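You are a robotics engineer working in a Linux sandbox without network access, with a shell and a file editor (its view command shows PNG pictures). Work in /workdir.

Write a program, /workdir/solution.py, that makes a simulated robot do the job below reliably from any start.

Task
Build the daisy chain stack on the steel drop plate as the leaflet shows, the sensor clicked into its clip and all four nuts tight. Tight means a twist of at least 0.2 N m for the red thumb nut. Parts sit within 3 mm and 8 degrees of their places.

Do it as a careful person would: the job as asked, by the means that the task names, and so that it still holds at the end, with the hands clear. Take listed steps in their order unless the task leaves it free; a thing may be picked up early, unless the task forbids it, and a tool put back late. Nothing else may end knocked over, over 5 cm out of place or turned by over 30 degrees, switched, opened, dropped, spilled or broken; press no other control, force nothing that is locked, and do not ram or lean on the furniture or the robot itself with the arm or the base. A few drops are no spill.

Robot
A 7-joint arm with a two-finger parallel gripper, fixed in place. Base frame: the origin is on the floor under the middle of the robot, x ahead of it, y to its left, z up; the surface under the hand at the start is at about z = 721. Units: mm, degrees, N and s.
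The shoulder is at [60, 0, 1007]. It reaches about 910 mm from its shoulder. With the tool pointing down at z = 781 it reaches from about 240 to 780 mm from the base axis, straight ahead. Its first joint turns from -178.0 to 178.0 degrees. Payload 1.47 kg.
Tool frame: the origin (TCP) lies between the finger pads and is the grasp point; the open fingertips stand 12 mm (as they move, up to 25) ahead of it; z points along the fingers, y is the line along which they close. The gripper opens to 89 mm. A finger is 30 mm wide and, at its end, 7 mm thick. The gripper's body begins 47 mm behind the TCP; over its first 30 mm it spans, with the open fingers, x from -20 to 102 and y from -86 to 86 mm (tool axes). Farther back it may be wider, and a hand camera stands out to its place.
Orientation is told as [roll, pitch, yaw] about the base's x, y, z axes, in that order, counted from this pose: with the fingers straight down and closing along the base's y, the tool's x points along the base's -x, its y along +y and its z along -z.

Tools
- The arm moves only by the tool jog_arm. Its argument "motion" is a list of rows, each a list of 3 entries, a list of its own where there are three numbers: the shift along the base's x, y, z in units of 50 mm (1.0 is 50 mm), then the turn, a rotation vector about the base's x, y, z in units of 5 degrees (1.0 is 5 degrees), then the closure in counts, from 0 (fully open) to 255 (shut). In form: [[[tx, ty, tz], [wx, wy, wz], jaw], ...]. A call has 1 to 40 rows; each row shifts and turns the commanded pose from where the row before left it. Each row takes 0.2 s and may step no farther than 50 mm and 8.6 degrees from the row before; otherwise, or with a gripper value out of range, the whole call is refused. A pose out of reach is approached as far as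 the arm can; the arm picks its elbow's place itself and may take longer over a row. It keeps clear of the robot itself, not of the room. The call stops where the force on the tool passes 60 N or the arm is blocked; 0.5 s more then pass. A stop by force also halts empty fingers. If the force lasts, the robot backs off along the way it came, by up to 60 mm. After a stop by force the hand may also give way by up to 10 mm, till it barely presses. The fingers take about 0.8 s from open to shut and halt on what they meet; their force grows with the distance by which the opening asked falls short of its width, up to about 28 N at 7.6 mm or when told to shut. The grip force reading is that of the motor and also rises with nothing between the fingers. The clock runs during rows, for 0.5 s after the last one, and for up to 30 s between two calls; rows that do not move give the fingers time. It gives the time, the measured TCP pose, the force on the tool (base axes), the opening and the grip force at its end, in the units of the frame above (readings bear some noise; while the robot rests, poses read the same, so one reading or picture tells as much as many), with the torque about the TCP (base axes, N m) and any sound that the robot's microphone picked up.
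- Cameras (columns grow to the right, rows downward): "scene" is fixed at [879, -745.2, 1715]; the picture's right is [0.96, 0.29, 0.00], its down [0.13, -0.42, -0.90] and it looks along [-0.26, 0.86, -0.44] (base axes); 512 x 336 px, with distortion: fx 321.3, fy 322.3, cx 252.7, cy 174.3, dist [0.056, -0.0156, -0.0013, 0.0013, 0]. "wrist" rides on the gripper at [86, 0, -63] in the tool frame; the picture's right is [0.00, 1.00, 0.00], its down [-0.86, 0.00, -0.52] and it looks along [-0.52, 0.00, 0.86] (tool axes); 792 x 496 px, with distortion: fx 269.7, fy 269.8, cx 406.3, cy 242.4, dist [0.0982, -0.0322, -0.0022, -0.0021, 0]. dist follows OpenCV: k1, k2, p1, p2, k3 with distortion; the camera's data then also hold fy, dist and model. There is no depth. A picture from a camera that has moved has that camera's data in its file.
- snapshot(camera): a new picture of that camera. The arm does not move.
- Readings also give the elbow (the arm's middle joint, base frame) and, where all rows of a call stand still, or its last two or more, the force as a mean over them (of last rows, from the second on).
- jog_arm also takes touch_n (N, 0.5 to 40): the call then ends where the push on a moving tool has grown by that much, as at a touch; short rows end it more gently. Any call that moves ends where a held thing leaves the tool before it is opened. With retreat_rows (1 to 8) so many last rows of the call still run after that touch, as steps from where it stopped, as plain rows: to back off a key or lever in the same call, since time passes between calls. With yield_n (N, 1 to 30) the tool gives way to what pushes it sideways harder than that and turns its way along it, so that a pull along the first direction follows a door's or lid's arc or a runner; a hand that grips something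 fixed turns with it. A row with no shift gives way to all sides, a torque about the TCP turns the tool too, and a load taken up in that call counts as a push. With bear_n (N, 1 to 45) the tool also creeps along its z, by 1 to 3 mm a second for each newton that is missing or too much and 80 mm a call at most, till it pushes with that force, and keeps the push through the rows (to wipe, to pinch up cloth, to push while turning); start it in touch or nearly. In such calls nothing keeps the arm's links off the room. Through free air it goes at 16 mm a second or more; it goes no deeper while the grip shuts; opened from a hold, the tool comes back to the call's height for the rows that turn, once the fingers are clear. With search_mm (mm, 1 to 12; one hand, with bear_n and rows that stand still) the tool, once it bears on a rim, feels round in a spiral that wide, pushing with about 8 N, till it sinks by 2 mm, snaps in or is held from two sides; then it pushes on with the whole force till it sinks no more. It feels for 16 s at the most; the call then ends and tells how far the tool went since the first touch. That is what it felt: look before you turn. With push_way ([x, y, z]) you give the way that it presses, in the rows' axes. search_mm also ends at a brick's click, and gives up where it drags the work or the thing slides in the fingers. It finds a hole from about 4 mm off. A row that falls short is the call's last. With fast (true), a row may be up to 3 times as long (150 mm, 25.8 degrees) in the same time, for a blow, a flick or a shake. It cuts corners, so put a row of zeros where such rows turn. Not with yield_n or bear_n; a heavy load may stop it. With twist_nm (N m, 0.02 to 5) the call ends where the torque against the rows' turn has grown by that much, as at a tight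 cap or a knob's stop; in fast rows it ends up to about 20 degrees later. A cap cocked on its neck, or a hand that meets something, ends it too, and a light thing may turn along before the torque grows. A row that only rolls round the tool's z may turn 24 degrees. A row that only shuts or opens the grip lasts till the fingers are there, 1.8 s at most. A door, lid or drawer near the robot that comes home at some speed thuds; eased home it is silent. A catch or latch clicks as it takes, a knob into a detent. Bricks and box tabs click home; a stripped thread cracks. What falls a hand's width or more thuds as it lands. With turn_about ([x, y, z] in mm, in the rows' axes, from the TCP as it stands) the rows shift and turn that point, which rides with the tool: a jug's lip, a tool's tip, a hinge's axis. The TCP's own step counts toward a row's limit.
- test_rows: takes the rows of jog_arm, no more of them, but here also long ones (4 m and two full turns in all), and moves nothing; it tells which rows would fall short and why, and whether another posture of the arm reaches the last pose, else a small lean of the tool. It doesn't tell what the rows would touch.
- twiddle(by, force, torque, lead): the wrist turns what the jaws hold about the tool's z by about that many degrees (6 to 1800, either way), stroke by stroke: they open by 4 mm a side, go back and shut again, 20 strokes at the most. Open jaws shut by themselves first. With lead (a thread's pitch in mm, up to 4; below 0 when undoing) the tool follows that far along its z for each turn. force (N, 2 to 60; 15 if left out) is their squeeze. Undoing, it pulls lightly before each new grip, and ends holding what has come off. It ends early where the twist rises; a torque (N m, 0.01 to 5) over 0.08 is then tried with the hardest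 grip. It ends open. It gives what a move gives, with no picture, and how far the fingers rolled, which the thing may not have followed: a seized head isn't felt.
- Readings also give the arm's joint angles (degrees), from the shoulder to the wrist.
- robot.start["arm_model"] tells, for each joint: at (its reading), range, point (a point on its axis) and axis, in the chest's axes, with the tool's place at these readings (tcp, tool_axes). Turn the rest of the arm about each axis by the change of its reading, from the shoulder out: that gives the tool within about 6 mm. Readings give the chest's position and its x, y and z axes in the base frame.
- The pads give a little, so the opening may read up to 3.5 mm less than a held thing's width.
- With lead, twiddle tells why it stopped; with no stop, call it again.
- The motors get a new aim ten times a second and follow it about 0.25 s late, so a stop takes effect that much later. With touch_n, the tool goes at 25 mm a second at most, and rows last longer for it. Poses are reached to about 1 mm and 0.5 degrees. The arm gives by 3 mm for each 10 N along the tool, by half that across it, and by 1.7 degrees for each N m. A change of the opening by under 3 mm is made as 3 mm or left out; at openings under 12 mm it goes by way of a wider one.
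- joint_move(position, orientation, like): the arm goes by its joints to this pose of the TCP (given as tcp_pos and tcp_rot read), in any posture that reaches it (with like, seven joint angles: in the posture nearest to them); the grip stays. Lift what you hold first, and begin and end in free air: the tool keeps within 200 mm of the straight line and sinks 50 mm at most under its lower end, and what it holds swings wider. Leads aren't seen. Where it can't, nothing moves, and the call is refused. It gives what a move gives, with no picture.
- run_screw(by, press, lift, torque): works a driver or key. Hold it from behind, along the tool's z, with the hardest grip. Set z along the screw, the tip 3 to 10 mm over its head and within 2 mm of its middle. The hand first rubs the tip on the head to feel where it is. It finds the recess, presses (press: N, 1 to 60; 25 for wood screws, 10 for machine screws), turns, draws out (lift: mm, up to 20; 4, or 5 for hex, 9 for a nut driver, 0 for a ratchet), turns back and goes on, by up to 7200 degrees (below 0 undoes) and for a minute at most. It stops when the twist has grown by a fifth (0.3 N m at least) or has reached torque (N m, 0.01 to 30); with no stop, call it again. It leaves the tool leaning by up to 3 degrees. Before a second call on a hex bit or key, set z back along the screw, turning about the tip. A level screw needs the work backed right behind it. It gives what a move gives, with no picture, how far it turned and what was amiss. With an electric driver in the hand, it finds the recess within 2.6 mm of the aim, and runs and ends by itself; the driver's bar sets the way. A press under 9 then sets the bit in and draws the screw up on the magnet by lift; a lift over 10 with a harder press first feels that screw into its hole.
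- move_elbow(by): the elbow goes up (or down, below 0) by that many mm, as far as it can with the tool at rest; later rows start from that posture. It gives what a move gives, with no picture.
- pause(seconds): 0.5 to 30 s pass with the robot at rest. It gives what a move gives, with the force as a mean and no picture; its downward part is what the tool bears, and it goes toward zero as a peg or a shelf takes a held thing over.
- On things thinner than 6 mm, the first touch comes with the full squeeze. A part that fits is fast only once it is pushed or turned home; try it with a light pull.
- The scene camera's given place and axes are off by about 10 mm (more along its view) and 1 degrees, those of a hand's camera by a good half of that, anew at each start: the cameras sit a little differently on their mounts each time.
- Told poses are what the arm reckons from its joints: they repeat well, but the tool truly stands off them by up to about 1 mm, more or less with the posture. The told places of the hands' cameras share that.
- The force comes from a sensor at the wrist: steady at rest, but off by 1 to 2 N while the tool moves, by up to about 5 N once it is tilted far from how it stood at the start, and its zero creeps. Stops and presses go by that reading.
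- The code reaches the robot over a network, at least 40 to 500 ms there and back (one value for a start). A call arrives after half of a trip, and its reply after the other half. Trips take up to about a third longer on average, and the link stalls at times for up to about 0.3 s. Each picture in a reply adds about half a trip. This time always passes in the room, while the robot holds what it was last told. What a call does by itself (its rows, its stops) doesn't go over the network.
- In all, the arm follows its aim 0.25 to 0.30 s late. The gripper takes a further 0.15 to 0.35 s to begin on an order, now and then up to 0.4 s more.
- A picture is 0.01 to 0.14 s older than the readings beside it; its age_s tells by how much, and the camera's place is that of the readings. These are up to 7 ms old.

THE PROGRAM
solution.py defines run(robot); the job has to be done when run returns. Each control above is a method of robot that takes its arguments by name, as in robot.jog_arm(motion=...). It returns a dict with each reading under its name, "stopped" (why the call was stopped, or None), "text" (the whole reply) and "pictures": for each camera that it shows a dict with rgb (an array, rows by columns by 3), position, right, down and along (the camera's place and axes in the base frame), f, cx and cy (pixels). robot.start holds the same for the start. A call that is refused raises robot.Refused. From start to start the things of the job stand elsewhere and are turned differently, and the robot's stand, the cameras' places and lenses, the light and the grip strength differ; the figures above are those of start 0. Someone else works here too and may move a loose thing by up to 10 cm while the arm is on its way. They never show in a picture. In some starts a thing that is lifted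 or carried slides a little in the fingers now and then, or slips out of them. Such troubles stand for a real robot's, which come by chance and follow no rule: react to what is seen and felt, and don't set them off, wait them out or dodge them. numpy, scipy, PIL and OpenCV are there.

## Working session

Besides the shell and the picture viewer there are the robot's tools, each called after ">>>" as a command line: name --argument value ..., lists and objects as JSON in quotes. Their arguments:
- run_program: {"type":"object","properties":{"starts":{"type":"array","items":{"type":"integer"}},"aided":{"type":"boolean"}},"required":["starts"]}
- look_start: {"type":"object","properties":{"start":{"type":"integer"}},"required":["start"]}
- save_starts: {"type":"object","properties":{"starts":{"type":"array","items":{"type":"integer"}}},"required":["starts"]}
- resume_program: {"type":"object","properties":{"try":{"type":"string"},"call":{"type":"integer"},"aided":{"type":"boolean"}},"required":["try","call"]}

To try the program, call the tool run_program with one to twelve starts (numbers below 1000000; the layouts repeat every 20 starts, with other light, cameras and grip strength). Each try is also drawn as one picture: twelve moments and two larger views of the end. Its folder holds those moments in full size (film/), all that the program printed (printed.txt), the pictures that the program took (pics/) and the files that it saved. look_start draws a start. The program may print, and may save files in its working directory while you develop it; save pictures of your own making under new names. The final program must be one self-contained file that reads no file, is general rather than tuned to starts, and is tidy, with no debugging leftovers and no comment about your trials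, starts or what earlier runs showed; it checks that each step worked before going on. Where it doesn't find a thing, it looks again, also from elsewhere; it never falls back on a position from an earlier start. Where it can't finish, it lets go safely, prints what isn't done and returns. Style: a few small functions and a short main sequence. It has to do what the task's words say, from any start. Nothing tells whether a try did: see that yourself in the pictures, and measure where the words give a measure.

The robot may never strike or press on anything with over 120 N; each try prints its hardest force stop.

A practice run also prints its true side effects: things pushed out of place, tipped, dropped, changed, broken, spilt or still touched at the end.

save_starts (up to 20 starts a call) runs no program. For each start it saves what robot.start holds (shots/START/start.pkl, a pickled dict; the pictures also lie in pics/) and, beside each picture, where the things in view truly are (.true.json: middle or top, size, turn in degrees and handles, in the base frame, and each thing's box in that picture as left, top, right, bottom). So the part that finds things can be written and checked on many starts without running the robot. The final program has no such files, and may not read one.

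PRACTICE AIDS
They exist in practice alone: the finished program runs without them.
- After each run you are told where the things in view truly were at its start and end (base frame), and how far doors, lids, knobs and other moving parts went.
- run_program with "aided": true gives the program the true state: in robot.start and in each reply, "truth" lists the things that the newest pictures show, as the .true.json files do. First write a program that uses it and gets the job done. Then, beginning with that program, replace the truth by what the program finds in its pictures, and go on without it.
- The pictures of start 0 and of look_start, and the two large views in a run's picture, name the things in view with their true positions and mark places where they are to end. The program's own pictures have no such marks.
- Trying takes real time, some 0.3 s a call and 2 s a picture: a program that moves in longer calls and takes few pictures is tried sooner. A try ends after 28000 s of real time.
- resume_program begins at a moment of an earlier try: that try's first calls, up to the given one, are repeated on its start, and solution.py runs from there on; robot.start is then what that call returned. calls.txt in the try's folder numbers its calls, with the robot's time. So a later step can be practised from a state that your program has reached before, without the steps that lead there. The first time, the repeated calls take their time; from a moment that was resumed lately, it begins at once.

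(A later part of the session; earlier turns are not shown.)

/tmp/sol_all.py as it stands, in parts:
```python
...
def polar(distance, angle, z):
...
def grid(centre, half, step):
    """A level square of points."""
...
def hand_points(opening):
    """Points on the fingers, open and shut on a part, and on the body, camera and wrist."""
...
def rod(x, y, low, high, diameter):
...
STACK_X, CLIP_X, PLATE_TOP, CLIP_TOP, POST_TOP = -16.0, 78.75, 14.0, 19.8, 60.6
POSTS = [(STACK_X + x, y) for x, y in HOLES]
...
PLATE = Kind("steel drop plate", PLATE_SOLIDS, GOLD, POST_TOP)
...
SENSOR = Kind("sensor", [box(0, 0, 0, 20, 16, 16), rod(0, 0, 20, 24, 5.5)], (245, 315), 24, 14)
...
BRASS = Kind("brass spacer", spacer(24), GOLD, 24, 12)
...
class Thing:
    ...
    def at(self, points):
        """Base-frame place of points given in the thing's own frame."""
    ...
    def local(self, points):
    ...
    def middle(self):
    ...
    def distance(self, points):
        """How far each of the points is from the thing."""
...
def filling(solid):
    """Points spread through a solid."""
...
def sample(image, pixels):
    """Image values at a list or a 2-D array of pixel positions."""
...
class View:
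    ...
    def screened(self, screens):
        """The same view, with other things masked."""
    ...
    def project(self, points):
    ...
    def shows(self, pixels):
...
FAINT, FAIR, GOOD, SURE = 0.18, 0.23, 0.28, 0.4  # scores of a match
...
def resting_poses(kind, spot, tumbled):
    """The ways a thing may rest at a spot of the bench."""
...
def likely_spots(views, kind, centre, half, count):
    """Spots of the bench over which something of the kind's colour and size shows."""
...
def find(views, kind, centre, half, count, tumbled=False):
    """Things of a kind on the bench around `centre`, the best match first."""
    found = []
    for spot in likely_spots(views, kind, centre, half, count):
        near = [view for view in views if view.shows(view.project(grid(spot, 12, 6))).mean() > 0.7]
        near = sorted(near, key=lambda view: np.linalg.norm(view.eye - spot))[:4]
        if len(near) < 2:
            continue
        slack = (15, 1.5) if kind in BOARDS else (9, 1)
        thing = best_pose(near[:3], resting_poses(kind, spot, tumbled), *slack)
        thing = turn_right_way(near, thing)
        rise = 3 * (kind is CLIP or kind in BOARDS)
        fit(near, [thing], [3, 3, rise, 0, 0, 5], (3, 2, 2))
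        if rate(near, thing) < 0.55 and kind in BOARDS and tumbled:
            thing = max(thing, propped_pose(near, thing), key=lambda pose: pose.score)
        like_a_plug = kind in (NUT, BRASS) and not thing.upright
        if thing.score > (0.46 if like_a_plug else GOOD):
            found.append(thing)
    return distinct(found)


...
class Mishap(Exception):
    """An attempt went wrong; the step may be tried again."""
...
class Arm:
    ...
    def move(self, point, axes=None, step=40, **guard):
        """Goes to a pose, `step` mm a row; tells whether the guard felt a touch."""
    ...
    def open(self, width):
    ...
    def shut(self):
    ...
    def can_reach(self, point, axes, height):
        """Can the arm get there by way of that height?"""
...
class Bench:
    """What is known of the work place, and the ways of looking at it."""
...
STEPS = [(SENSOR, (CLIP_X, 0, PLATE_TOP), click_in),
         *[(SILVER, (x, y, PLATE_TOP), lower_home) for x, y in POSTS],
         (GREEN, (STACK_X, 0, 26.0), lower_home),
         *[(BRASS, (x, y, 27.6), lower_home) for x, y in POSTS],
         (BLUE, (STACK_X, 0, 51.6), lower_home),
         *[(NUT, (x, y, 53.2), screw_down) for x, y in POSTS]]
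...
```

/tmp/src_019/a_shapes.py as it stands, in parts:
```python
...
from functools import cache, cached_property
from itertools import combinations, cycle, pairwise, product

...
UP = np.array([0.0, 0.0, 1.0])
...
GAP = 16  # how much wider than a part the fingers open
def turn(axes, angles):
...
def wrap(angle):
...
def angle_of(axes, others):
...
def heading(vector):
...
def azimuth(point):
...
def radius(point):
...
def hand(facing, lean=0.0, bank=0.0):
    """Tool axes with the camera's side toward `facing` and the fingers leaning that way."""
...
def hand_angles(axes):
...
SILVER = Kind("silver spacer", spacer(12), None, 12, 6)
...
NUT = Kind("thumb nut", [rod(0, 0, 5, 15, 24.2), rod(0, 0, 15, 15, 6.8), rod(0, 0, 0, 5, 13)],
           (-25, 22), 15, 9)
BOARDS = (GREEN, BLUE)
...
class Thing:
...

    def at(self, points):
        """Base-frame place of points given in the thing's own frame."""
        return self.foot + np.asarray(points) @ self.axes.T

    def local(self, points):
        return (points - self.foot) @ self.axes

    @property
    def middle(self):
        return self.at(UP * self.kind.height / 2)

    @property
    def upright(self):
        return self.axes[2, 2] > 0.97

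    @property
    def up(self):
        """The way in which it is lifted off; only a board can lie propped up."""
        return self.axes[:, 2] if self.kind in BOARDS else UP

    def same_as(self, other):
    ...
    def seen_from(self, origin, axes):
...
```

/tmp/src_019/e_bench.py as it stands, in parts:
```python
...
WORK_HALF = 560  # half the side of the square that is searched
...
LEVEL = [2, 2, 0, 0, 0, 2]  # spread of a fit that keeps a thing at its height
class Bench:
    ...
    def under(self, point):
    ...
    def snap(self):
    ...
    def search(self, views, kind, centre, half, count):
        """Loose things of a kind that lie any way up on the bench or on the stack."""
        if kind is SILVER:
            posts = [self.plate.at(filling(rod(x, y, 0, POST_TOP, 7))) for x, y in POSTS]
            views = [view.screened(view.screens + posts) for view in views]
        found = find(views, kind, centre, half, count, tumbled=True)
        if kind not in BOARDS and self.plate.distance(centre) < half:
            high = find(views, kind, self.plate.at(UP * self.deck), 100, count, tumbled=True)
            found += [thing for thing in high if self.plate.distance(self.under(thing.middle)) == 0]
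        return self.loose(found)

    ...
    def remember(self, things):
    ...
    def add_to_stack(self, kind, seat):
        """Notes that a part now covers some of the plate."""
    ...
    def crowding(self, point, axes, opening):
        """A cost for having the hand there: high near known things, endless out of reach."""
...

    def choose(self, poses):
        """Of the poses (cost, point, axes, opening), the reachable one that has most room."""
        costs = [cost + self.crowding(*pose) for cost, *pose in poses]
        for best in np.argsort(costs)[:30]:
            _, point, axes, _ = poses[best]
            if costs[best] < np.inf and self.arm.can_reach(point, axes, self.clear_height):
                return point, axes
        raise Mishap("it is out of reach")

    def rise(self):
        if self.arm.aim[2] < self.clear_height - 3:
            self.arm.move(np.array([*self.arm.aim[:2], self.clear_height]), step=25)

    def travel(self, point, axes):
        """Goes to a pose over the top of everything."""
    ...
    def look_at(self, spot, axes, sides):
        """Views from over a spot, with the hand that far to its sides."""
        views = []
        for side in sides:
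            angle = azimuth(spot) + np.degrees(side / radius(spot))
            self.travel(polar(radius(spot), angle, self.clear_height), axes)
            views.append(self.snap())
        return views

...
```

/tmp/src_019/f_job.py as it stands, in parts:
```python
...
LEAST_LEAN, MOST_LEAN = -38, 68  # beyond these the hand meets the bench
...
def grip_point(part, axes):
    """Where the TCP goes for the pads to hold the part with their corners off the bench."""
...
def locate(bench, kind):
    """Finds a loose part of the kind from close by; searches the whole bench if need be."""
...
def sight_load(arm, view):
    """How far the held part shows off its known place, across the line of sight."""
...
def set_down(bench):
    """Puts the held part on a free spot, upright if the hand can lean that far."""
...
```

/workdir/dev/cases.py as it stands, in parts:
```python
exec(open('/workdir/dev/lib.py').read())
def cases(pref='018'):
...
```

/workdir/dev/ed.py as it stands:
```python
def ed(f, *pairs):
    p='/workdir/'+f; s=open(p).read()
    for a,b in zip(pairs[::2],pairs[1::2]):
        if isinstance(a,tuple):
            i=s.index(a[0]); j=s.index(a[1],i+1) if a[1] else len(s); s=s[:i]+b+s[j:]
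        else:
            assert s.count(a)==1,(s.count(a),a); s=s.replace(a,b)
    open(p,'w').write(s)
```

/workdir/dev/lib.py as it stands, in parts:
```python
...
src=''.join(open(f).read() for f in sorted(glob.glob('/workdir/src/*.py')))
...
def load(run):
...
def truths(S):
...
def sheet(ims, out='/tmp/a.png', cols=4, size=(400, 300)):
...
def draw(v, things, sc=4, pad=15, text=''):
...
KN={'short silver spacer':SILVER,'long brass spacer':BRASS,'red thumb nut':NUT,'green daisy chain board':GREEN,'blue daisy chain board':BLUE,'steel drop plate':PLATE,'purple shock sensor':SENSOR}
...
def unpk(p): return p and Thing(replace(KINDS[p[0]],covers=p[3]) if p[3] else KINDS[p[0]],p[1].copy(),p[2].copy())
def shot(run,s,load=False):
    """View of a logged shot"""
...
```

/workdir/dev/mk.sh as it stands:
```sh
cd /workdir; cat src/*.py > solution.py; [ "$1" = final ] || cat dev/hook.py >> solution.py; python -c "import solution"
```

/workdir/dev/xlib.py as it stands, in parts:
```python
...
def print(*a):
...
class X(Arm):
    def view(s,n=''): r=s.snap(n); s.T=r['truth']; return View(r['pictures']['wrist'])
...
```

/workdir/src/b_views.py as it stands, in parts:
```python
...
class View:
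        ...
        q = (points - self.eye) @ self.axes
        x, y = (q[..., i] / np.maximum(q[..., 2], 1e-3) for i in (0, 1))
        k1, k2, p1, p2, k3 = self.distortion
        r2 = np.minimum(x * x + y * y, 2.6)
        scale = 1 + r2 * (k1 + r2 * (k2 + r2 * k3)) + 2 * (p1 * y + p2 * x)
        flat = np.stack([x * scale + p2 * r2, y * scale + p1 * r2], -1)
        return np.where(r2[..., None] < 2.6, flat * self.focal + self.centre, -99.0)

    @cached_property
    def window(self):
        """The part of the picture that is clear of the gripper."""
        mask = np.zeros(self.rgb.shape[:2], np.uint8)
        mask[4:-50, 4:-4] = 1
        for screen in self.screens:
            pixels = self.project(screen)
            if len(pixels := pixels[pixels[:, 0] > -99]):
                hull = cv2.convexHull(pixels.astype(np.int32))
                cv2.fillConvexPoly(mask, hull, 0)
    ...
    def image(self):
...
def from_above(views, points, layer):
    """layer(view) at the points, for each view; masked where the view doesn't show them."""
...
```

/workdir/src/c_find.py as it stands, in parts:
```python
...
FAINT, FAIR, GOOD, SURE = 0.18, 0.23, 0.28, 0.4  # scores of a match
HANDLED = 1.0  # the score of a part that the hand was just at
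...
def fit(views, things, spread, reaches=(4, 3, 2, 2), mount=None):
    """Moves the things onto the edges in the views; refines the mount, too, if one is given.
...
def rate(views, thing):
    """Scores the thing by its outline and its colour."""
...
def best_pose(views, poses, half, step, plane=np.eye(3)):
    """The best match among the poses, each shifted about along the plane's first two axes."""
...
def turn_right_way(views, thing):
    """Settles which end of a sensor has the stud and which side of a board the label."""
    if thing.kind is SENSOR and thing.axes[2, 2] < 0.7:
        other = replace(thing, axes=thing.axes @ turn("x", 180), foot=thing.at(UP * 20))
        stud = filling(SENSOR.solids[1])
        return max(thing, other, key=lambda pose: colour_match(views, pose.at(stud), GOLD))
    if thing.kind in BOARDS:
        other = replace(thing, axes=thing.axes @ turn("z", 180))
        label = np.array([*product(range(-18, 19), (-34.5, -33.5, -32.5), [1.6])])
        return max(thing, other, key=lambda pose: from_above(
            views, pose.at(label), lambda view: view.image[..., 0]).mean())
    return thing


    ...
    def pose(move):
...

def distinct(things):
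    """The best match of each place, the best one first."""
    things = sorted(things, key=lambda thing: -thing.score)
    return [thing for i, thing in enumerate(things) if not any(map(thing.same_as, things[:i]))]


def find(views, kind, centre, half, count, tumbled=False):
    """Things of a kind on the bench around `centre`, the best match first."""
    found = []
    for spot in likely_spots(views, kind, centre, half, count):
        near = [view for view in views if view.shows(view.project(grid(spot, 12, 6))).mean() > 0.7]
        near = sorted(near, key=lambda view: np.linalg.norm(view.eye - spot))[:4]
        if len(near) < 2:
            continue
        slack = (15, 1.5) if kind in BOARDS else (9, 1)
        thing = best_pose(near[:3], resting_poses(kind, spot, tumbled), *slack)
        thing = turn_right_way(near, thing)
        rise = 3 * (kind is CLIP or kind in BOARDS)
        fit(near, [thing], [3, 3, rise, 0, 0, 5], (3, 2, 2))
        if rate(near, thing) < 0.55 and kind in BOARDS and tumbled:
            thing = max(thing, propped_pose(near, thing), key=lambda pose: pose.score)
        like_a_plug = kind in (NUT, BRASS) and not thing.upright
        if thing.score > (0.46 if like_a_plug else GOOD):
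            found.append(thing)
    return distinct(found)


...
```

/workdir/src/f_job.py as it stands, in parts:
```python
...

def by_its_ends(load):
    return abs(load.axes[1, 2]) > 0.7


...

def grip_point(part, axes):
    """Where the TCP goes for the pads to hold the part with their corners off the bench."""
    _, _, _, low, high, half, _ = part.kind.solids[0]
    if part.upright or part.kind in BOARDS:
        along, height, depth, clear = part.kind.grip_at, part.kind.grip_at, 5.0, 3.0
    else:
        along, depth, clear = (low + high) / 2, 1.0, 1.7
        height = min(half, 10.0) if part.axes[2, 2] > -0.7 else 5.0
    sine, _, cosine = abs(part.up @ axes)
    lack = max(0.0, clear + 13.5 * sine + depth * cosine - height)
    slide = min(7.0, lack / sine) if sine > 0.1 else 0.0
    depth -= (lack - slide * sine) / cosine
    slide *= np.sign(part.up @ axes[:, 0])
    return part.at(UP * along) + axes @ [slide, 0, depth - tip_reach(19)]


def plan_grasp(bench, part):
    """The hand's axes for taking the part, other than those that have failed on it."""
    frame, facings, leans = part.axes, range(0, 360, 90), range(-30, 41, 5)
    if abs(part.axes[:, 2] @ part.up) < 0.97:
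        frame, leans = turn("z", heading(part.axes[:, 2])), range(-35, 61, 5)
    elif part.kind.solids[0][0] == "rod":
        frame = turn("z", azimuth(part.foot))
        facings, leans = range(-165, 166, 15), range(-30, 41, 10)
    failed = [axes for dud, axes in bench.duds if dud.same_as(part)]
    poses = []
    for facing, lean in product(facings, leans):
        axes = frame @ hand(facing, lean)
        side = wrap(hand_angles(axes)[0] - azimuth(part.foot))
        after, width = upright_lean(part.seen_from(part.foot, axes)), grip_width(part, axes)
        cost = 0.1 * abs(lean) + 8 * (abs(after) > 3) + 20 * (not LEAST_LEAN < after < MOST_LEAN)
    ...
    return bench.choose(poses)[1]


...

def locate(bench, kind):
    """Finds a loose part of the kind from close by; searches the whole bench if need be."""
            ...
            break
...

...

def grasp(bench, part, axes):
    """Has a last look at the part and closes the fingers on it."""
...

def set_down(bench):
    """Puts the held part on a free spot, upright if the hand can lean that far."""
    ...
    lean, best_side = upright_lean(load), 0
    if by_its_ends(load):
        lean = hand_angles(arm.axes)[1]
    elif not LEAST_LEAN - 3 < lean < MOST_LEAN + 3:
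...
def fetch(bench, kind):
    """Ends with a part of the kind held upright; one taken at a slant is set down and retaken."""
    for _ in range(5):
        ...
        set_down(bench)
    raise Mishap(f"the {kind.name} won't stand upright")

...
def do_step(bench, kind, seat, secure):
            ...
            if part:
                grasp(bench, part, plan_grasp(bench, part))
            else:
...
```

View /tmp/a.png

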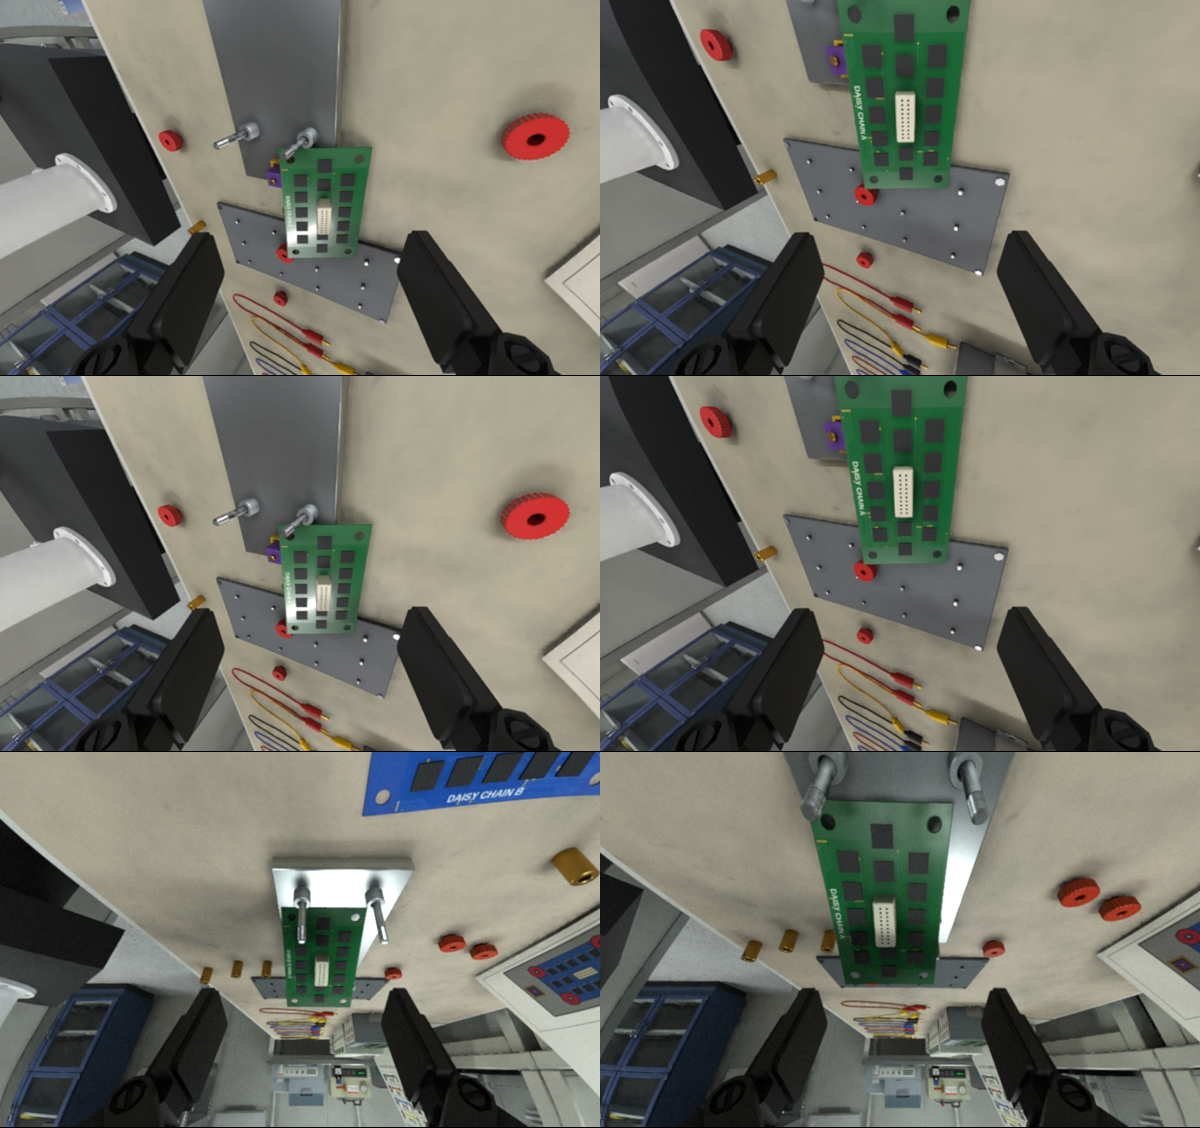

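```bash
cd /workdir && cat > /tmp/tc.py <<'EOF'
exec(open('/workdir/dev/lib.py').read())
import re
GOOD=.2
# colour statistics of true brass and of false brass finds
def stats(V,t):
    P=t.at(filling(t.kind.solids[0])); out=[]
    for v in V:
        c=sample(v.image,v.project(P)); out.append(cv2.cvtColor(np.float32(c)[None],cv2.COLOR_RGB2HSV)[0])
    o=np.vstack(out); o=o[(o[:,1]>.3)&(o[:,0]>25)&(o[:,0]<65)]
    return np.median(o,0), len(o)/len(P)/len(V)
src2=src.replace('(0.46 if like_a_plug else GOOD)','0.25')
exec(src2)
from multiprocessing import Pool
def one(a):
    run,n=a
    S=[s for s in load(run) if s['n']<=n and 'sweep' in s['name']][-10:]
    last=load(run)[-1]
    for s in S: s['mount']=last['mount']; s['gain']=last['gain']
    V=[shot(run,s) for s in S]; T=truths(S); out=[]
    for f in find(V,BRASS,polar(480,45,last['z']),560,13,True):
        u=min(T,key=lambda u:np.linalg.norm(f.middle-u['centre'])); ok=KN.get(u['name']) is BRASS and np.linalg.norm(f.middle-u['centre'])<8
        near=sorted([v for v in V if v.shows(v.project(f.middle[None]))[0]],key=lambda v:np.linalg.norm(v.eye-f.foot))[:4]
        if not(ok and f.upright and out): out.append('%s %s %s %.2f %s %s %.2f'%(run,ok,'U' if f.upright else 'L',f.score,f.middle.round(),*stats(near,f)))
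    return '\n'.join(out)
with Pool(3) as p: print('\n'.join(p.map(one,[('019_start63',910),('019_start46',60),('019_start47',60),('019_start48',60),('019_start64',60),('019_start66',400),('019_start69',60)])))
EOF
python /tmp/tc.py
```

```text
019_start63 False L 0.39 [763. 194. 720.] [ 40.4    0.54 165.  ] 1.00
019_start63 False L 0.37 [499. 324. 726.] [ 35.59   0.53 106.  ] 0.97
019_start63 False L 0.37 [807. 146. 720.] [ 40.47   0.55 159.5 ] 1.00
019_start46 False U 0.68 [379. 323. 740.] [ 39.43   0.58 125.  ] 1.00
019_start46 False U 0.67 [489. 107. 740.] [ 39.2    0.61 118.  ] 0.87
019_start46 False U 0.66 [620. 374. 740.] [ 39.06   0.62 127.  ] 0.86
019_start46 False U 0.61 [316.  -6. 740.] [ 38.4    0.63 110.  ] 1.00
019_start47 False U 0.66 [331. 208. 723.] [ 47.55   0.47 120.  ] 0.93
019_start47 False U 0.66 [352. 515. 723.] [ 47.39   0.49 114.  ] 0.85
019_start47 False U 0.65 [156. 372. 723.] [ 48.18   0.5  115.  ] 1.00
019_start47 False U 0.64 [381. 133. 723.] [ 48.    0.5 105. ] 0.88
019_start47 False L 0.35 [693.  87. 717.] [ 50.77   0.67 160.  ] 1.00
019_start47 False L 0.31 [642. 148. 717.] [ 50.71   0.68 164.  ] 1.00
019_start47 False L 0.27 [309. 436. 723.] [ 45.     0.43 160.  ] 0.30
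019_start48 False U 0.67 [542. 441. 723.] [ 42.86   0.47 119.  ] 0.80
019_start48 False U 0.66 [446. 507. 723.] [ 43.55   0.5  143.  ] 0.96
019_start48 False U 0.54 [458. 363. 729.] [44.21  0.55 83.5 ] 0.84
019_start48 False U 0.44 [456. 279. 729.] [43.88  0.57 87.  ] 0.82
019_start48 False L 0.32 [712. 109. 718.] [ 52.63   0.73 208.  ] 1.00
019_start48 False L 0.30 [680. 139. 718.] [ 52.82   0.72 201.  ] 0.99
019_start64 False U 0.69 [240. 355. 736.] [ 40.59   0.48 113.5 ] 0.99
019_start64 False U 0.66 [439. 541. 736.] [ 40.35   0.5  113.  ] 0.84
019_start64 False U 0.66 [468. 464. 736.] [ 40.93   0.46 127.  ] 1.00
019_start64 False U 0.63 [513. 536. 736.] [ 41.2    0.48 132.5 ] 1.00
019_start64 False L 0.37 [795.   8. 731.] [ 51.54   0.71 153.5 ] 1.00
019_start64 False L 0.35 [721.  79. 731.] [ 51.46   0.74 150.  ] 1.00
019_start66 False U 0.68 [377. 324. 740.] [42.5   0.51 98.  ] 1.00
019_start66 False U 0.66 [488. 108. 740.] [41.45  0.54 95.  ] 0.85
019_start66 False U 0.66 [618. 376. 740.] [41.38  0.54 97.  ] 0.84
019_start66 False U 0.64 [316.  -6. 740.] [40.5   0.54 93.  ] 1.00
019_start69 False U 0.69 [624. 282. 733.] [ 42.5    0.45 114.  ] 0.85
019_start69 False U 0.69 [398. 147. 733.] [ 42.     0.47 100.  ] 0.88
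019_start69 False U 0.68 [676. 281. 733.] [ 42.     0.45 104.  ] 0.83
019_start69 False U 0.66 [628. 400. 733.] [ 42.13   0.45 120.  ] 0.90
019_start69 False L 0.36 [720.  82. 728.] [ 46.79   0.66 190.5 ] 1.00
019_start69 False L 0.33 [747.  72. 728.] [ 46.06   0.65 192.  ] 1.00
019_start69 False L 0.32 [368. 406. 742.] [ 49.8   0.6 114.5] 0.28
```

```bash
cd /workdir && cat > /tmp/e9.py <<'EOF'
exec(open('/workdir/dev/ed.py').read())
ed('src/c_find.py',
'''def distinct(things):''','''def least_score(views, thing):
    """What a match must score; red and bright yellow plugs pass for lying nuts and spacers."""
    light = from_above(views, thing.at(filling(thing.kind.solids[0])), lambda view: view.red)
    like_a_plug = thing.kind is NUT or thing.kind is BRASS and np.ma.median(light) > 135
    return 0.46 if like_a_plug and not thing.upright else GOOD


def distinct(things):''',
'''        like_a_plug = kind in (NUT, BRASS) and not thing.upright
        if thing.score > (0.46 if like_a_plug else GOOD):''','''        if thing.score > least_score(near, thing):''',
'lambda view: view.image[..., 0]).mean())','lambda view: view.red).mean())',
'.mean() > 0.7]','.mean() > 0.4]')
ed('src/b_views.py',
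'''    @cached_property
    def grain(self):''','''    @property
    def red(self):
        return self.image[..., 0]

    @cached_property
    def grain(self):''')
ed('src/f_job.py',
('def by_its_ends','def grip_point'),'''def askew(load):
    """Is the part held so that no lean of the hand stands it up?"""
    return abs(load.axes[1, 2]) > 0.25


def upright_lean(load):
    """The lean of the hand at which the held part stands upright."""
    return 180 if askew(load) else heading([-load.axes[2, 2], load.axes[0, 2]])


def grip_width(part, axes):
    """How wide the part, or a board's connector, is between the pads."""
    shape, _, _, _, _, a, b = part.kind.solids[1 if part.kind in BOARDS else 0]
    x, y, z = abs(axes[:, 1] @ part.axes)
    return 2 * (a * np.hypot(x, y) if shape == "rod" else a * x + b * y) + part.kind.height * z


''',
('def plan_grasp','def locate'),'''def grasp_axes(part):
    """The ways in which the hand may be turned to take the part."""
    frame, facings, leans = part.axes, range(0, 360, 90), range(-30, 41, 5)
    if abs(part.axes[:, 2] @ part.up) < 0.97:
        frame = turn("z", heading(part.axes[:, 2]))
        facings, leans = range(0, 360, 30), range(-35, 61, 5)
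    elif part.kind.solids[0][0] == "rod":
        frame = turn("z", azimuth(part.foot))
        facings, leans = range(-165, 166, 15), range(-30, 41, 10)
    return [frame @ hand(facing, lean) for facing, lean in product(facings, leans)]


def plan_grasp(bench, part):
    """A way to take the part that hasn't failed: the TCP from its middle, and the hand's axes."""
    failed = [axes for dud, axes in bench.duds if dud.same_as(part)]
    poses = []
    for axes in grasp_axes(part):
        facing = hand_angles(axes)[0]
        after, width = upright_lean(part.seen_from(part.foot, axes)), grip_width(part, axes)
        cost = 6 * abs(part.up @ axes[:, 0]) + 0.004 * abs(wrap(facing - azimuth(part.foot)))
        cost += 8 * (abs(after) > 3) + 20 * (not LEAST_LEAN < after < MOST_LEAN)
        cost += max(0, abs(after) - 150) + 10 * (0.25 < abs(axes[:, 1] @ part.axes[:, 2]) < 0.95)
        cost += 5 * (width > 30) + sum(6 * (abs(axes[:, 1] @ other[:, 1]) > 0.85)
                                       + 15 * (angle_of(axes, other) < 25) for other in failed)
        poses += [(cost + 2.5 * abs(aside), grip_point(part, axes) + aside * hand(facing)[:, 0],
                   axes, width + GAP) for aside in (0, -9, 9)]
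    point, axes = bench.choose(poses)
    return point - part.middle, axes


def look_closely(bench, guess):
    """Loose parts like the guess that show at or round its place, the best match first."""
    kind, spot = guess.kind, bench.under(guess.middle)
    axes = hand(azimuth(spot), np.interp(radius(spot), [180, 280, 560, 760], [-20, 0, 0, 35]))
    views = bench.look_at(guess.middle - 100 * axes[:, 2], axes, (45, -45))
    found = bench.search(views, kind, spot, 170 if kind in BOARDS else 40, 4)
    if not found or found[0].score < SURE:
        found += bench.search(views, kind, spot, 200, 40 if kind is SILVER else 8)
    if not found and kind in BOARDS:
        fit(views, [guess], [3] * 6)
        return [guess] if rate(views, guess) > SURE else []
    return distinct(found)


''',
('def grasp(','def set_down'),'''def grasp(bench, part, offset, axes):
    """Has a last look at the part and closes the fingers on it."""
    arm, width = bench.arm, grip_width(part, axes)
    arm.open(width + GAP)
    bench.travel(part.middle + offset + part.up * 28, axes)
    views = [bench.snap()]
    if not part.upright:
        part.foot = best_pose(views, [part], 4, 1).foot
    fit(views, [part], LEVEL)
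    if rate(views, part) < FAINT:
        raise Mishap(f"the {part.kind.name} has moved")
    if arm.move(point := part.middle + offset, step=3, touch_n=4):
        if arm.position[2] > point[2] + 4.5:
            raise Mishap("something is in the fingers' way")
        arm.move(arm.aim + UP)
    arm.shut()
    load = part.seen_from(arm.position, axes)
    if not (9 if askew(load) else width - 3) < arm.opening < width + 2:
        raise Mishap(f"the {part.kind.name} isn't gripped squarely")
    arm.load = replace(load, foot=load.foot - [0, load.middle[1], 0])


def pick(bench, part):
    """Takes the part and lifts it."""
    bench.remember([note := replace(part, score=HANDLED)])
    offset, axes = plan_grasp(bench, part)
    try:
        grasp(bench, part, offset, axes)
    except Mishap:
        bench.duds.append((part, axes))
        bench.remember([replace(part, score=HANDLED)])
        raise
    bench.arm.load_sighting = sight_load(bench.arm, bench.snap())
    bench.rise()


'''.replace("    bench.remember([note := replace(part, score=HANDLED)])\n",""),
'    if by_its_ends(load):\n        lean =','    if askew(load):\n        lean =',
('    """Ends with a part of the kind held upright','    raise Mishap(f"the {kind.name} won'),'''    """Ends with a part of the kind held squarely; one taken otherwise is set down and retaken."""
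    for _ in range(5):
        pick(bench, part := locate(bench, kind))
        load = bench.arm.load
        level = part.up[2] > 0.999 if kind in BOARDS else abs(upright_lean(load)) < 3
        if level and (kind in BOARDS or abs(load.foot[0]) < 4):
            return
        set_down(bench)
''',
'grasp(bench, part, plan_grasp(bench, part))','grasp(bench, part, *plan_grasp(bench, part))')
ed('src/e_bench.py',
'self.travel(polar(radius(spot), angle, self.clear_height), axes)','self.travel(polar(radius(spot), angle, max(spot[2], self.clear_height)), axes)',
('    def choose(','    def rise'),'''    def choose(self, poses):
        """Of the poses (cost, point, axes, opening), the reachable one that has most room."""
        queue, misses = sorted((pose[0], False, i) for i, pose in enumerate(poses)), 0
        while queue and queue[0][0] < np.inf and misses < 30:
            cost, judged, i = heappop(queue)
            _, point, axes, opening = poses[i]
            if not judged:
                heappush(queue, (cost + self.crowding(point, axes, opening), True, i))
            elif self.arm.can_reach(point, axes, self.clear_height):
                return point, axes
            misses += judged
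        raise Mishap("it is out of reach")

''')
ed('src/a_shapes.py','from itertools','from heapq import heappop, heappush\nfrom itertools')
EOF
python /tmp/e9.py && sh dev/mk.sh && python /tmp/ts.py; W=200 dev/L 019_start69 288 310 | grep -v travel | head -20
```

```text
52 74 silve 0: | 0.61U e1 F:0.23,0.21 | 0.51U e1 F:0.26,0.23 | 0.59U e1 F:0.23,0.21
52 106 silve 90: | 0.30L043 e1 F:0.24 | 0.39L044 e1 F:0.25U,0.23 | 0.36L044 e1 F:0.22,0.21U
52 170 silve 90: | 0.37L089 e1 F: | 0.37L093 e1 F: | 0.35L090 e2 F:
52 202 brass 90: | 0.53L011 e1 F: | 0.51L011 e1 F: | 0.55L011 e1 F:
53 73 silve 0: | 0.58U e1 F: | MISSED F: | 0.56U e1 F:
53 105 silve 90: | 0.38L119 e1 F:0.20 | 0.37L119 e0 F:0.32U,0.22 | 0.38L119 e0 F:0.25U
53 187 brass 90: | 0.56L044 e1 F: | 0.50L044 e1 F:0.24 | 0.57L044 e1 F:
55 73 silve 90: | 0.35L033 e1 F:0.23 | 0.36L032 e2 F: | 0.38L034 e1 F:
56 74 silve 90: | 0.38L057 e1 F: | 0.41L058 e1 F:0.27,0.22 | 0.40L058 e2 F:0.27
56 107 silve 90: | 0.41L121 e2 F: | 0.44L120 e1 F: | 0.40L120 e2 F:
57 98 silve 180: | 0.55U e1 F: | 0.56U e1 F:0.27 | MISSED F:
57 130 silve 180: | 0.60U e1 F:0.20 | 0.55U e0 F:0.26,0.25 | 0.61U e0 F:0.26,0.24
61 73 silve 90: | 0.47L000 e2 F:0.24 | 0.40L002 e1 F:0.23 | 0.48L001 e1 F:
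61 105 silve 90: | 0.37L000 e3 F:0.27,0.24U | 0.29L177 e1 F: | 0.31L167 e1 F:0.27
61 181 brass 90: | 0.48L013 e1 F: | 0.51L013 e1 F: | 0.55L013 e1 F:
62 74 silve 90: | 0.39L012 e1 F:0.22,0.21U | 0.40L015 e1 F: | 0.42L013 e1 F:
62 137 silve 90: | 0.38L150 e1 F:0.22U | 0.43L152 e1 F:0.24U | 0.43L151 e1 F:
62 169 silve 90: | 0.41L002 e1 F: | 0.36L001 e1 F: | 0.44L003 e1 F:
288 421 TRUE held off [0.24 -0.26 -0.4 ] tilt 0
288 421 > sight_load 0.3
292 439 recover.let_go.open [145.6 457.4 835.8] [0.1 -0.1 18.6] F [0.2 0.0 0.0] w 26.0 J7 -126 
297 444 > on_seat.follow_plate steel [314.65 463.82 720.6 ] yaw -45.2 tilt 0.0/-33 s=0.57 match 0.57
297 444 > on_seat.rate silver [285.56 536.45 734.44] yaw -45.2 tilt 0.0/-33 s=0.04 loc [-72.03 30.53 13.84]
298 445 straighten {by: 200} [316.0 520.4 835.6] [0.1 -0.1 18.6] F [0.1 -0.1 0.0] w 88.9 J7 -144 
304 452 > look_closely.search.find silver spacer: 
304 452 > look_closely.search.find silver spacer: silver [282.32 522.96 734.6 ] yaw -0.0 tilt 0.0/-143 s=0.58 | silver [45.4 549.58 720.6 ] yaw 0.0 tilt 0.0/94 s=0.57 | silver [145.59 398.26 720.6 ] y
304 452 > look_closely.search.find silver spacer: silver [282.38 523.03 734.6 ] yaw -0.0 tilt 0.0/-161 s=0.58
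309 459 > look_closely.search.find silver spacer: 
309 459 > look_closely.search.find silver spacer: 
309 459 > look_closely.search.find silver spacer: 
309 459 > look_closely.search.find silver spacer: 
```

```bash
cd /workdir && cat > /tmp/ts3.py <<'EOF'
exec(open('/workdir/dev/cases.py').read())
GOOD=.1; FAIR=.1
C=[(r,n,sh[a:],t['centre']) for r,n,k,t,sh in cases() for (rr,nn,a) in (('018_start53',73,2),('018_start57',98,0)) if (r,n)==(rr,nn)]
C.append(('019_start69',309,[s for s in load('019_start69') if s['n']<=309][-2:],[282,523,740]))
ims=[]
for run,n,sh,c in C:
    V=[shot(run,s) for s in sh]; b=Bench(None); b.z=sh[0]['z']; b.plate=unpk(sh[0]['plate'])
    F=b.search(V,SILVER,b.under(c),40,4); F2=b.search(V,SILVER,b.under(c),200,40)
    print(run,b.plate.local(np.array(c)),[(f.middle-c,round(f.score,2)) for f in F+F2 if np.linalg.norm(f.middle-c)<20])
    print('   spots',[np.linalg.norm((s-c)[:2]).round() for s in likely_spots(V,SILVER,b.plate.at(UP*14),100,40)])
    t=Thing(SILVER,np.eye(3),np.array(c)-UP*6)
    ims+=[draw(v,[t],sc=4,pad=40) for v in V]
sheet(ims,cols=4,size=(300,300))
EOF
python /tmp/ts3.py
```

```text
018_start53 [-82.34  16.43  20.6 ] []
   spots [np.float64(125.0), np.float64(154.0), np.float64(212.0), np.float64(3.0), np.float64(156.0), np.float64(124.0), np.float64(168.0), np.float64(147.0), np.float64(190.0), np.float64(167.0), np.float64(16.0), np.float64(80.0), np.float64(175.0), np.float64(153.0), np.float64(105.0), np.float64(91.0), np.float64(41.0), np.float64(68.0), np.float64(44.0), np.float64(90.0), np.float64(127.0), np.float64(68.0), np.float64(106.0), np.float64(57.0), np.float64(126.0), np.float64(28.0), np.float64(141.0), np.float64(64.0), np.float64(180.0), np.float64(81.0), np.float64(174.0), np.float64(165.0), np.float64(37.0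)]
018_start57 [-51.14 -10.11  20.1 ] [(array([ 1.19, 15.95, -0.1 ]), np.float64(0.61)), (array([ 1.19, 15.95, -0.1 ]), np.float64(0.61))]
   spots [np.float64(185.0), np.float64(2.0), np.float64(144.0), np.float64(185.0), np.float64(14.0), np.float64(44.0), np.float64(99.0), np.float64(135.0), np.float64(93.0), np.float64(31.0), np.float64(70.0), np.float64(59.0), np.float64(117.0), np.float64(77.0), np.float64(145.0), np.float64(130.0), np.float64(49.0), np.float64(140.0), np.float64(96.0), np.float64(114.0), np.float64(138.0), np.float64(111.0), np.float64(42.0), np.float64(42.0), np.float64(118.0), np.float64(61.0), np.float64(161.0), np.float64(64.0), np.float64(52.0)]
019_start69 [-65.    18.53  19.4 ] []
   spots [np.float64(137.0), np.float64(197.0), np.float64(139.0), np.float64(154.0), np.float64(3.0), np.float64(89.0), np.float64(136.0), np.float64(71.0), np.float64(111.0), np.float64(80.0), np.float64(112.0), np.float64(163.0), np.float64(132.0), np.float64(161.0), np.float64(163.0), np.float64(47.0), np.float64(83.0), np.float64(161.0), np.float64(163.0), np.float64(73.0), np.float64(139.0), np.float64(43.0), np.float64(192.0), np.float64(87.0), np.float64(47.0), np.float64(153.0), np.float64(147.0), np.float64(110.0), np.float64(140.0), np.float64(129.0), np.float64(41.0), np.float64(79.0), np.float64(133.0), np.float64(112.0)]
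```

View /tmp/a.png

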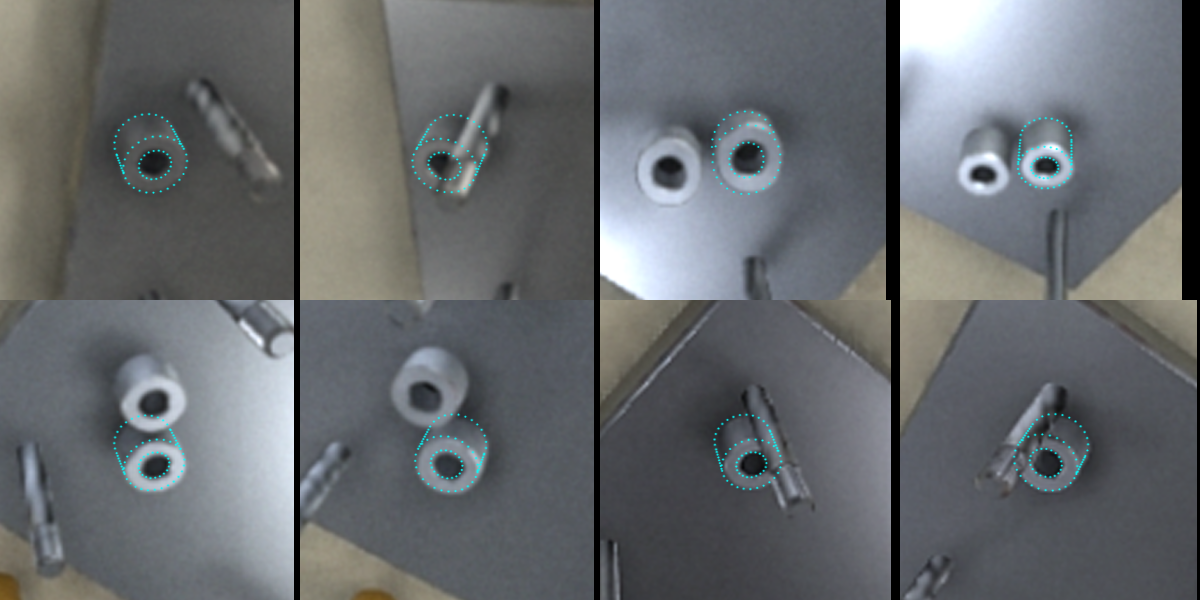

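```bash
cd /workdir && cat >> /tmp/ts3.py <<'EOF'
for run,n,sh,c in C:
    V=[shot(run,s) for s in sh]; b=Bench(None); b.z=sh[0]['z']; b.plate=unpk(sh[0]['plate'])
    posts = [b.plate.at(filling(rod(x, y, 0, POST_TOP, 7))) for x, y in POSTS]
    W = [view.screened(view.screens + posts) for view in V]
    for U in (V,W):
        S=likely_spots(U,SILVER,b.plate.at(UP*14),100,40); d=np.linalg.norm((S-c)[:,:2],axis=1); spot=S[d.argmin()]
        t=best_pose(U[:3],resting_poses(SILVER,spot,True),9,1)
        print(run,d.argmin(),d.min(),[v.shows(v.project(grid(spot,12,6))).mean() for v in U],t.middle-c,t.score,rate(U,t))
EOF
python /tmp/ts3.py | tail -6
```

```text
018_start53 3 3.1731972094985643 [np.float64(1.0), np.float64(1.0)] [ 0.33  0.3  -0.6 ] 0.3590496591416317 0.35829090796022145
018_start53 4 3.1731972094985643 [np.float64(0.88), np.float64(0.6)] [ 0.33  0.3  -0.6 ] 0.4463165059991728 0.44868736119787483
018_start57 1 1.923989534404049 [np.float64(1.0), np.float64(1.0), np.float64(1.0), np.float64(1.0)] [ 0.31 -0.8  -0.1 ] 0.5491330807022643 0.5890413603398752
018_start57 1 1.923989534404049 [np.float64(1.0), np.float64(1.0), np.float64(1.0), np.float64(1.0)] [ 0.31 -0.8  -0.1 ] 0.5491330807022643 0.5890413603398752
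019_start69 4 3.2440298448929035 [np.float64(1.0), np.float64(1.0)] [ 0.65 -0.18  0.6 ] 0.4889712287502878 0.4900708267687286
019_start69 4 3.2440298448929035 [np.float64(0.6), np.float64(0.8)] [ 0.65 -0.18  0.6 ] 0.5207761021162755 0.533982031423681
```

```bash
cd /workdir && cat > /tmp/e10.py <<'EOF'
exec(open('/workdir/dev/ed.py').read())
ed('src/e_bench.py','self.under(thing.middle)) == 0]','self.under(thing.middle)) < 1]',
 'self.plate.at(UP * self.deck), 100, count, tumbled','self.plate.at(UP * self.deck), 100, 12, tumbled')
ed('src/c_find.py','.mean() > 0.4]','.mean() > 0.5]')
EOF
python /tmp/e10.py; sh dev/mk.sh; python /tmp/ts3.py | grep -v spots | head -3; python /tmp/ts.py; grep -n "== 0" src/*.py
cat > /tmp/mc2.py <<'EOF'
exec(open('/workdir/dev/lib.py').read())
from multiprocessing import Pool
class A:
    load=None
    def can_reach(s,*a): return True
b=Bench(A()); b.plate=Thing(PLATE,turn('z',-45),np.array([320,470,721.])); b.add_to_stack(SENSOR,STEPS[0][1]); b.add_to_stack(SILVER,STEPS[1][1])
b.cells=grid(b.centre,WORK_HALF,4); b.heights=np.zeros(b.cells.shape[:2],np.float32)
def one(seed):
    r=np.random.default_rng(seed)
    while 1:
        x,y=r.uniform(-115,115),r.uniform(-72,72); on=abs(x)<95 and abs(y)<51; m=b.plate.at([x,y,7+14*on])
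        if b.plate.distance(m)>6.5: break
    ax=turn('yz',[90*(seed%3>0),r.uniform(0,360)]); part=Thing(SILVER,ax,m-6*ax[:,2]); t0=time.time()
    try: off,axes=plan_grasp(b,part)
    except Mishap: return '%4.0f %4.0f NONE %.1fs'%(x,y,time.time()-t0)
    P=part.middle+off+hand_points(round(grip_width(part,axes)+GAP))@axes.T
    return '%4.0f %4.0f %s lean %3.0f skew %.2f aside %4.1f gap %.1f %.1fs'%(x,y,'U' if part.upright else 'L',hand_angles(axes)[1],abs(axes[:,1]@ax[:,2]),(off@axes)[0],b.plate.distance(P).min(),time.time()-t0)
with Pool(4) as p: print('\n'.join(p.map(one,range(45))))
EOF
python /tmp/mc2.py
```

```text
018_start53 [-82.34  16.43  20.6 ] [(array([ 0.17,  0.26, -0.6 ]), np.float64(0.45)), (array([ 0.17,  0.26, -0.6 ]), np.float64(0.45))]
018_start57 [-51.14 -10.11  20.1 ] [(array([ 1.23, 15.97, -0.1 ]), np.float64(0.61)), (array([ 0.32, -0.78, -0.1 ]), np.float64(0.59)), (array([ 1.23, 15.97, -0.1 ]), np.float64(0.61)), (array([ 0.32, -0.78, -0.1 ]), np.float64(0.59))]
019_start69 [-65.    18.53  19.4 ] [(array([0.59, 0.18, 0.6 ]), np.float64(0.54)), (array([0.59, 0.18, 0.6 ]), np.float64(0.54))]
52 74 silve 0: | 0.61U e1 F:0.23,0.21 | 0.51U e1 F:0.26,0.23 | 0.59U e1 F:0.23,0.21
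52 106 silve 90: | 0.30L043 e1 F:0.24 | 0.39L044 e1 F:0.25U,0.23 | 0.36L044 e1 F:0.22,0.21U
52 170 silve 90: | 0.37L089 e1 F: | 0.37L093 e1 F: | 0.35L090 e2 F:
52 202 brass 90: | 0.53L011 e1 F: | 0.51L011 e1 F: | 0.55L011 e1 F:
53 73 silve 0: | 0.58U e1 F: | 0.45U e1 F: | 0.56U e1 F:
53 105 silve 90: | 0.38L119 e1 F:0.20 | 0.37L119 e0 F:0.32U,0.22 | 0.38L119 e0 F:0.25U,0.21
53 187 brass 90: | 0.56L044 e1 F: | 0.50L044 e1 F:0.24 | 0.57L044 e1 F:
55 73 silve 90: | 0.35L033 e1 F:0.23 | 0.36L032 e2 F: | 0.38L034 e1 F:
56 74 silve 90: | 0.38L057 e1 F: | 0.41L058 e1 F:0.27,0.22 | 0.40L058 e2 F:0.27
56 107 silve 90: | 0.41L121 e2 F: | 0.44L120 e1 F: | 0.40L120 e2 F:
57 98 silve 180: | 0.55U e1 F:0.20 | 0.56U e1 F:0.27 | 0.59U e1 F:0.20
57 130 silve 180: | 0.60U e1 F:0.20 | 0.55U e0 F:0.26,0.25 | 0.61U e0 F:0.26,0.24
61 73 silve 90: | 0.49L001 e2 F:0.24,0.24 | 0.42L001 e1 F:0.23 | 0.48L001 e1 F:
61 105 silve 90: | 0.37L000 e3 F:0.27,0.24U | 0.29L177 e1 F: | 0.31L167 e1 F:0.27
61 181 brass 90: | 0.48L013 e1 F: | 0.51L013 e1 F: | 0.55L013 e1 F:
62 74 silve 90: | 0.39L012 e1 F:0.22,0.21U | 0.40L015 e1 F: | 0.42L013 e1 F:
62 137 silve 90: | 0.38L150 e1 F:0.22U | 0.43L152 e1 F:0.24U | 0.43L151 e1 F:
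62 169 silve 90: | 0.41L002 e1 F:0.20 | 0.36L001 e1 F: | 0.44L003 e1 F:
src/e_bench.py:161:            if gap == 0 and thing is self.plate:
src/e_bench.py:168:        gaps = 4 * ndimage.distance_transform_edt(self.heights == 0)[::6, ::6].ravel()
  32  -33 U lean   0 skew 0.00 aside  0.0 gap 4.0 0.1s
   3   65 L lean   0 skew 0.00 aside  9.0 gap 5.4 0.1s
 -55  -29 L lean   0 skew 0.00 aside -9.0 gap 6.0 0.2s
 -93  -10 U lean   0 skew 0.00 aside  0.0 gap 4.0 0.1s
 102    2 L lean  55 skew 0.50 aside  1.8 gap 8.3 1.0s
  70   44 L lean   0 skew 0.00 aside  0.0 gap 6.0 0.1s
   9  -23 U lean   0 skew 0.00 aside  0.0 gap 4.0 0.1s
  63  -40 L lean   0 skew 0.00 aside  0.0 gap 5.0 0.1s
 -40   70 L lean   5 skew 1.00 aside -9.0 gap 6.5 0.5s
  85  -31 U lean   0 skew 0.00 aside  0.0 gap 3.6 0.3s
 105  -42 L lean  60 skew 0.00 aside  7.0 gap 4.5 0.1s
 -85   -0 L lean   0 skew 0.00 aside  0.0 gap 6.0 0.1s
 -57   64 U lean   0 skew 0.00 aside  9.0 gap 5.8 0.3s
  72  -34 L lean -25 skew 0.00 aside -3.3 gap 1.2 0.3s
  76  -20 L lean -10 skew 0.50 aside -8.9 gap 2.3 0.7s
  44   45 U lean   0 skew 0.00 aside  0.0 gap 4.0 0.1s
  15  -10 L lean   0 skew 0.00 aside  9.0 gap 5.0 0.2s
  79  -49 L lean   0 skew 0.00 aside  0.0 gap 6.0 0.1s
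 -23   31 U lean   0 skew 0.00 aside  0.0 gap 4.0 0.1s
 -18   61 L lean -15 skew 0.87 aside  8.7 gap 2.4 0.7s
 -51   -6 L lean   0 skew 0.00 aside  0.0 gap 6.0 0.1s
  48  -59 U lean -10 skew 0.00 aside -15.9 gap 6.9 0.5s
 -31  -43 L lean   0 skew 0.00 aside  0.0 gap 6.0 0.1s
  45   20 L lean   0 skew 0.50 aside  0.0 gap 5.1 0.4s
 -39  -14 U lean   0 skew 0.00 aside  0.0 gap 4.0 0.1s
 -78  -72 L lean  40 skew 0.00 aside -0.3 gap 6.9 0.1s
  -2  -38 L lean   0 skew 0.00 aside  0.0 gap 6.0 0.1s
 -87  -25 U lean   0 skew 0.00 aside  0.0 gap 3.5 0.3s
  61  -67 L lean  40 skew 0.00 aside -0.3 gap 4.4 0.3s
-103    1 L lean  60 skew 0.50 aside  2.5 gap 5.5 0.7s
 -61  -10 U lean   0 skew 0.00 aside  0.0 gap 4.0 0.1s
  93  -62 L lean   0 skew 0.00 aside -9.0 gap 5.3 0.2s
 -78   10 L lean   0 skew 1.00 aside -9.0 gap 4.6 0.5s
 -13   10 U lean   0 skew 0.00 aside  0.0 gap 4.0 0.1s
-114   54 L lean   0 skew 0.00 aside -9.0 gap 9.6 0.1s
 -37   -6 L lean   0 skew 0.00 aside  0.0 gap 6.0 0.1s
 -73  -15 U lean   0 skew 0.00 aside  0.0 gap 4.0 0.1s
 -42   -7 L lean   0 skew 0.00 aside  0.0 gap 6.0 0.1s
  -3  -36 L lean   0 skew 0.00 aside  0.0 gap 5.2 0.1s
   0    6 U lean   0 skew 0.00 aside  0.0 gap 4.0 0.1s
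  53   28 L lean -10 skew 0.50 aside -0.0 gap 3.2 0.5s
 104   39 L lean  60 skew 1.00 aside  7.0 gap 6.1 0.1s
  82   28 U lean  10 skew 0.00 aside  7.0 gap 3.8 0.3s
  35  -66 L lean  40 skew 0.00 aside -0.3 gap 2.4 0.3s
 -87  -35 L lean -25 skew 0.00 aside  4.8 gap 4.9 0.1s
```

```bash
cd /workdir && cat > /tmp/e11.py <<'EOF'
exec(open('/workdir/dev/ed.py').read())
ed('src/f_job.py',('        poses += [(cost + 2.5','    point, axes = bench.choose'),'''        for aside in (0, -9, 9):
            point = grip_point(part, axes) + aside * hand(facing)[:, 0]
            if not aside or abs((point - part.middle) @ axes[:, 0]) < 10:
                poses.append((cost + 2.5 * abs(aside), point, axes, width + GAP))
''')
EOF
python /tmp/e11.py; sh dev/mk.sh; df -h /workdir | tail -1; du -sh runs
```

```text
/dev/vda        252G  6.8G   75G   9% /
5.2G	runs
```

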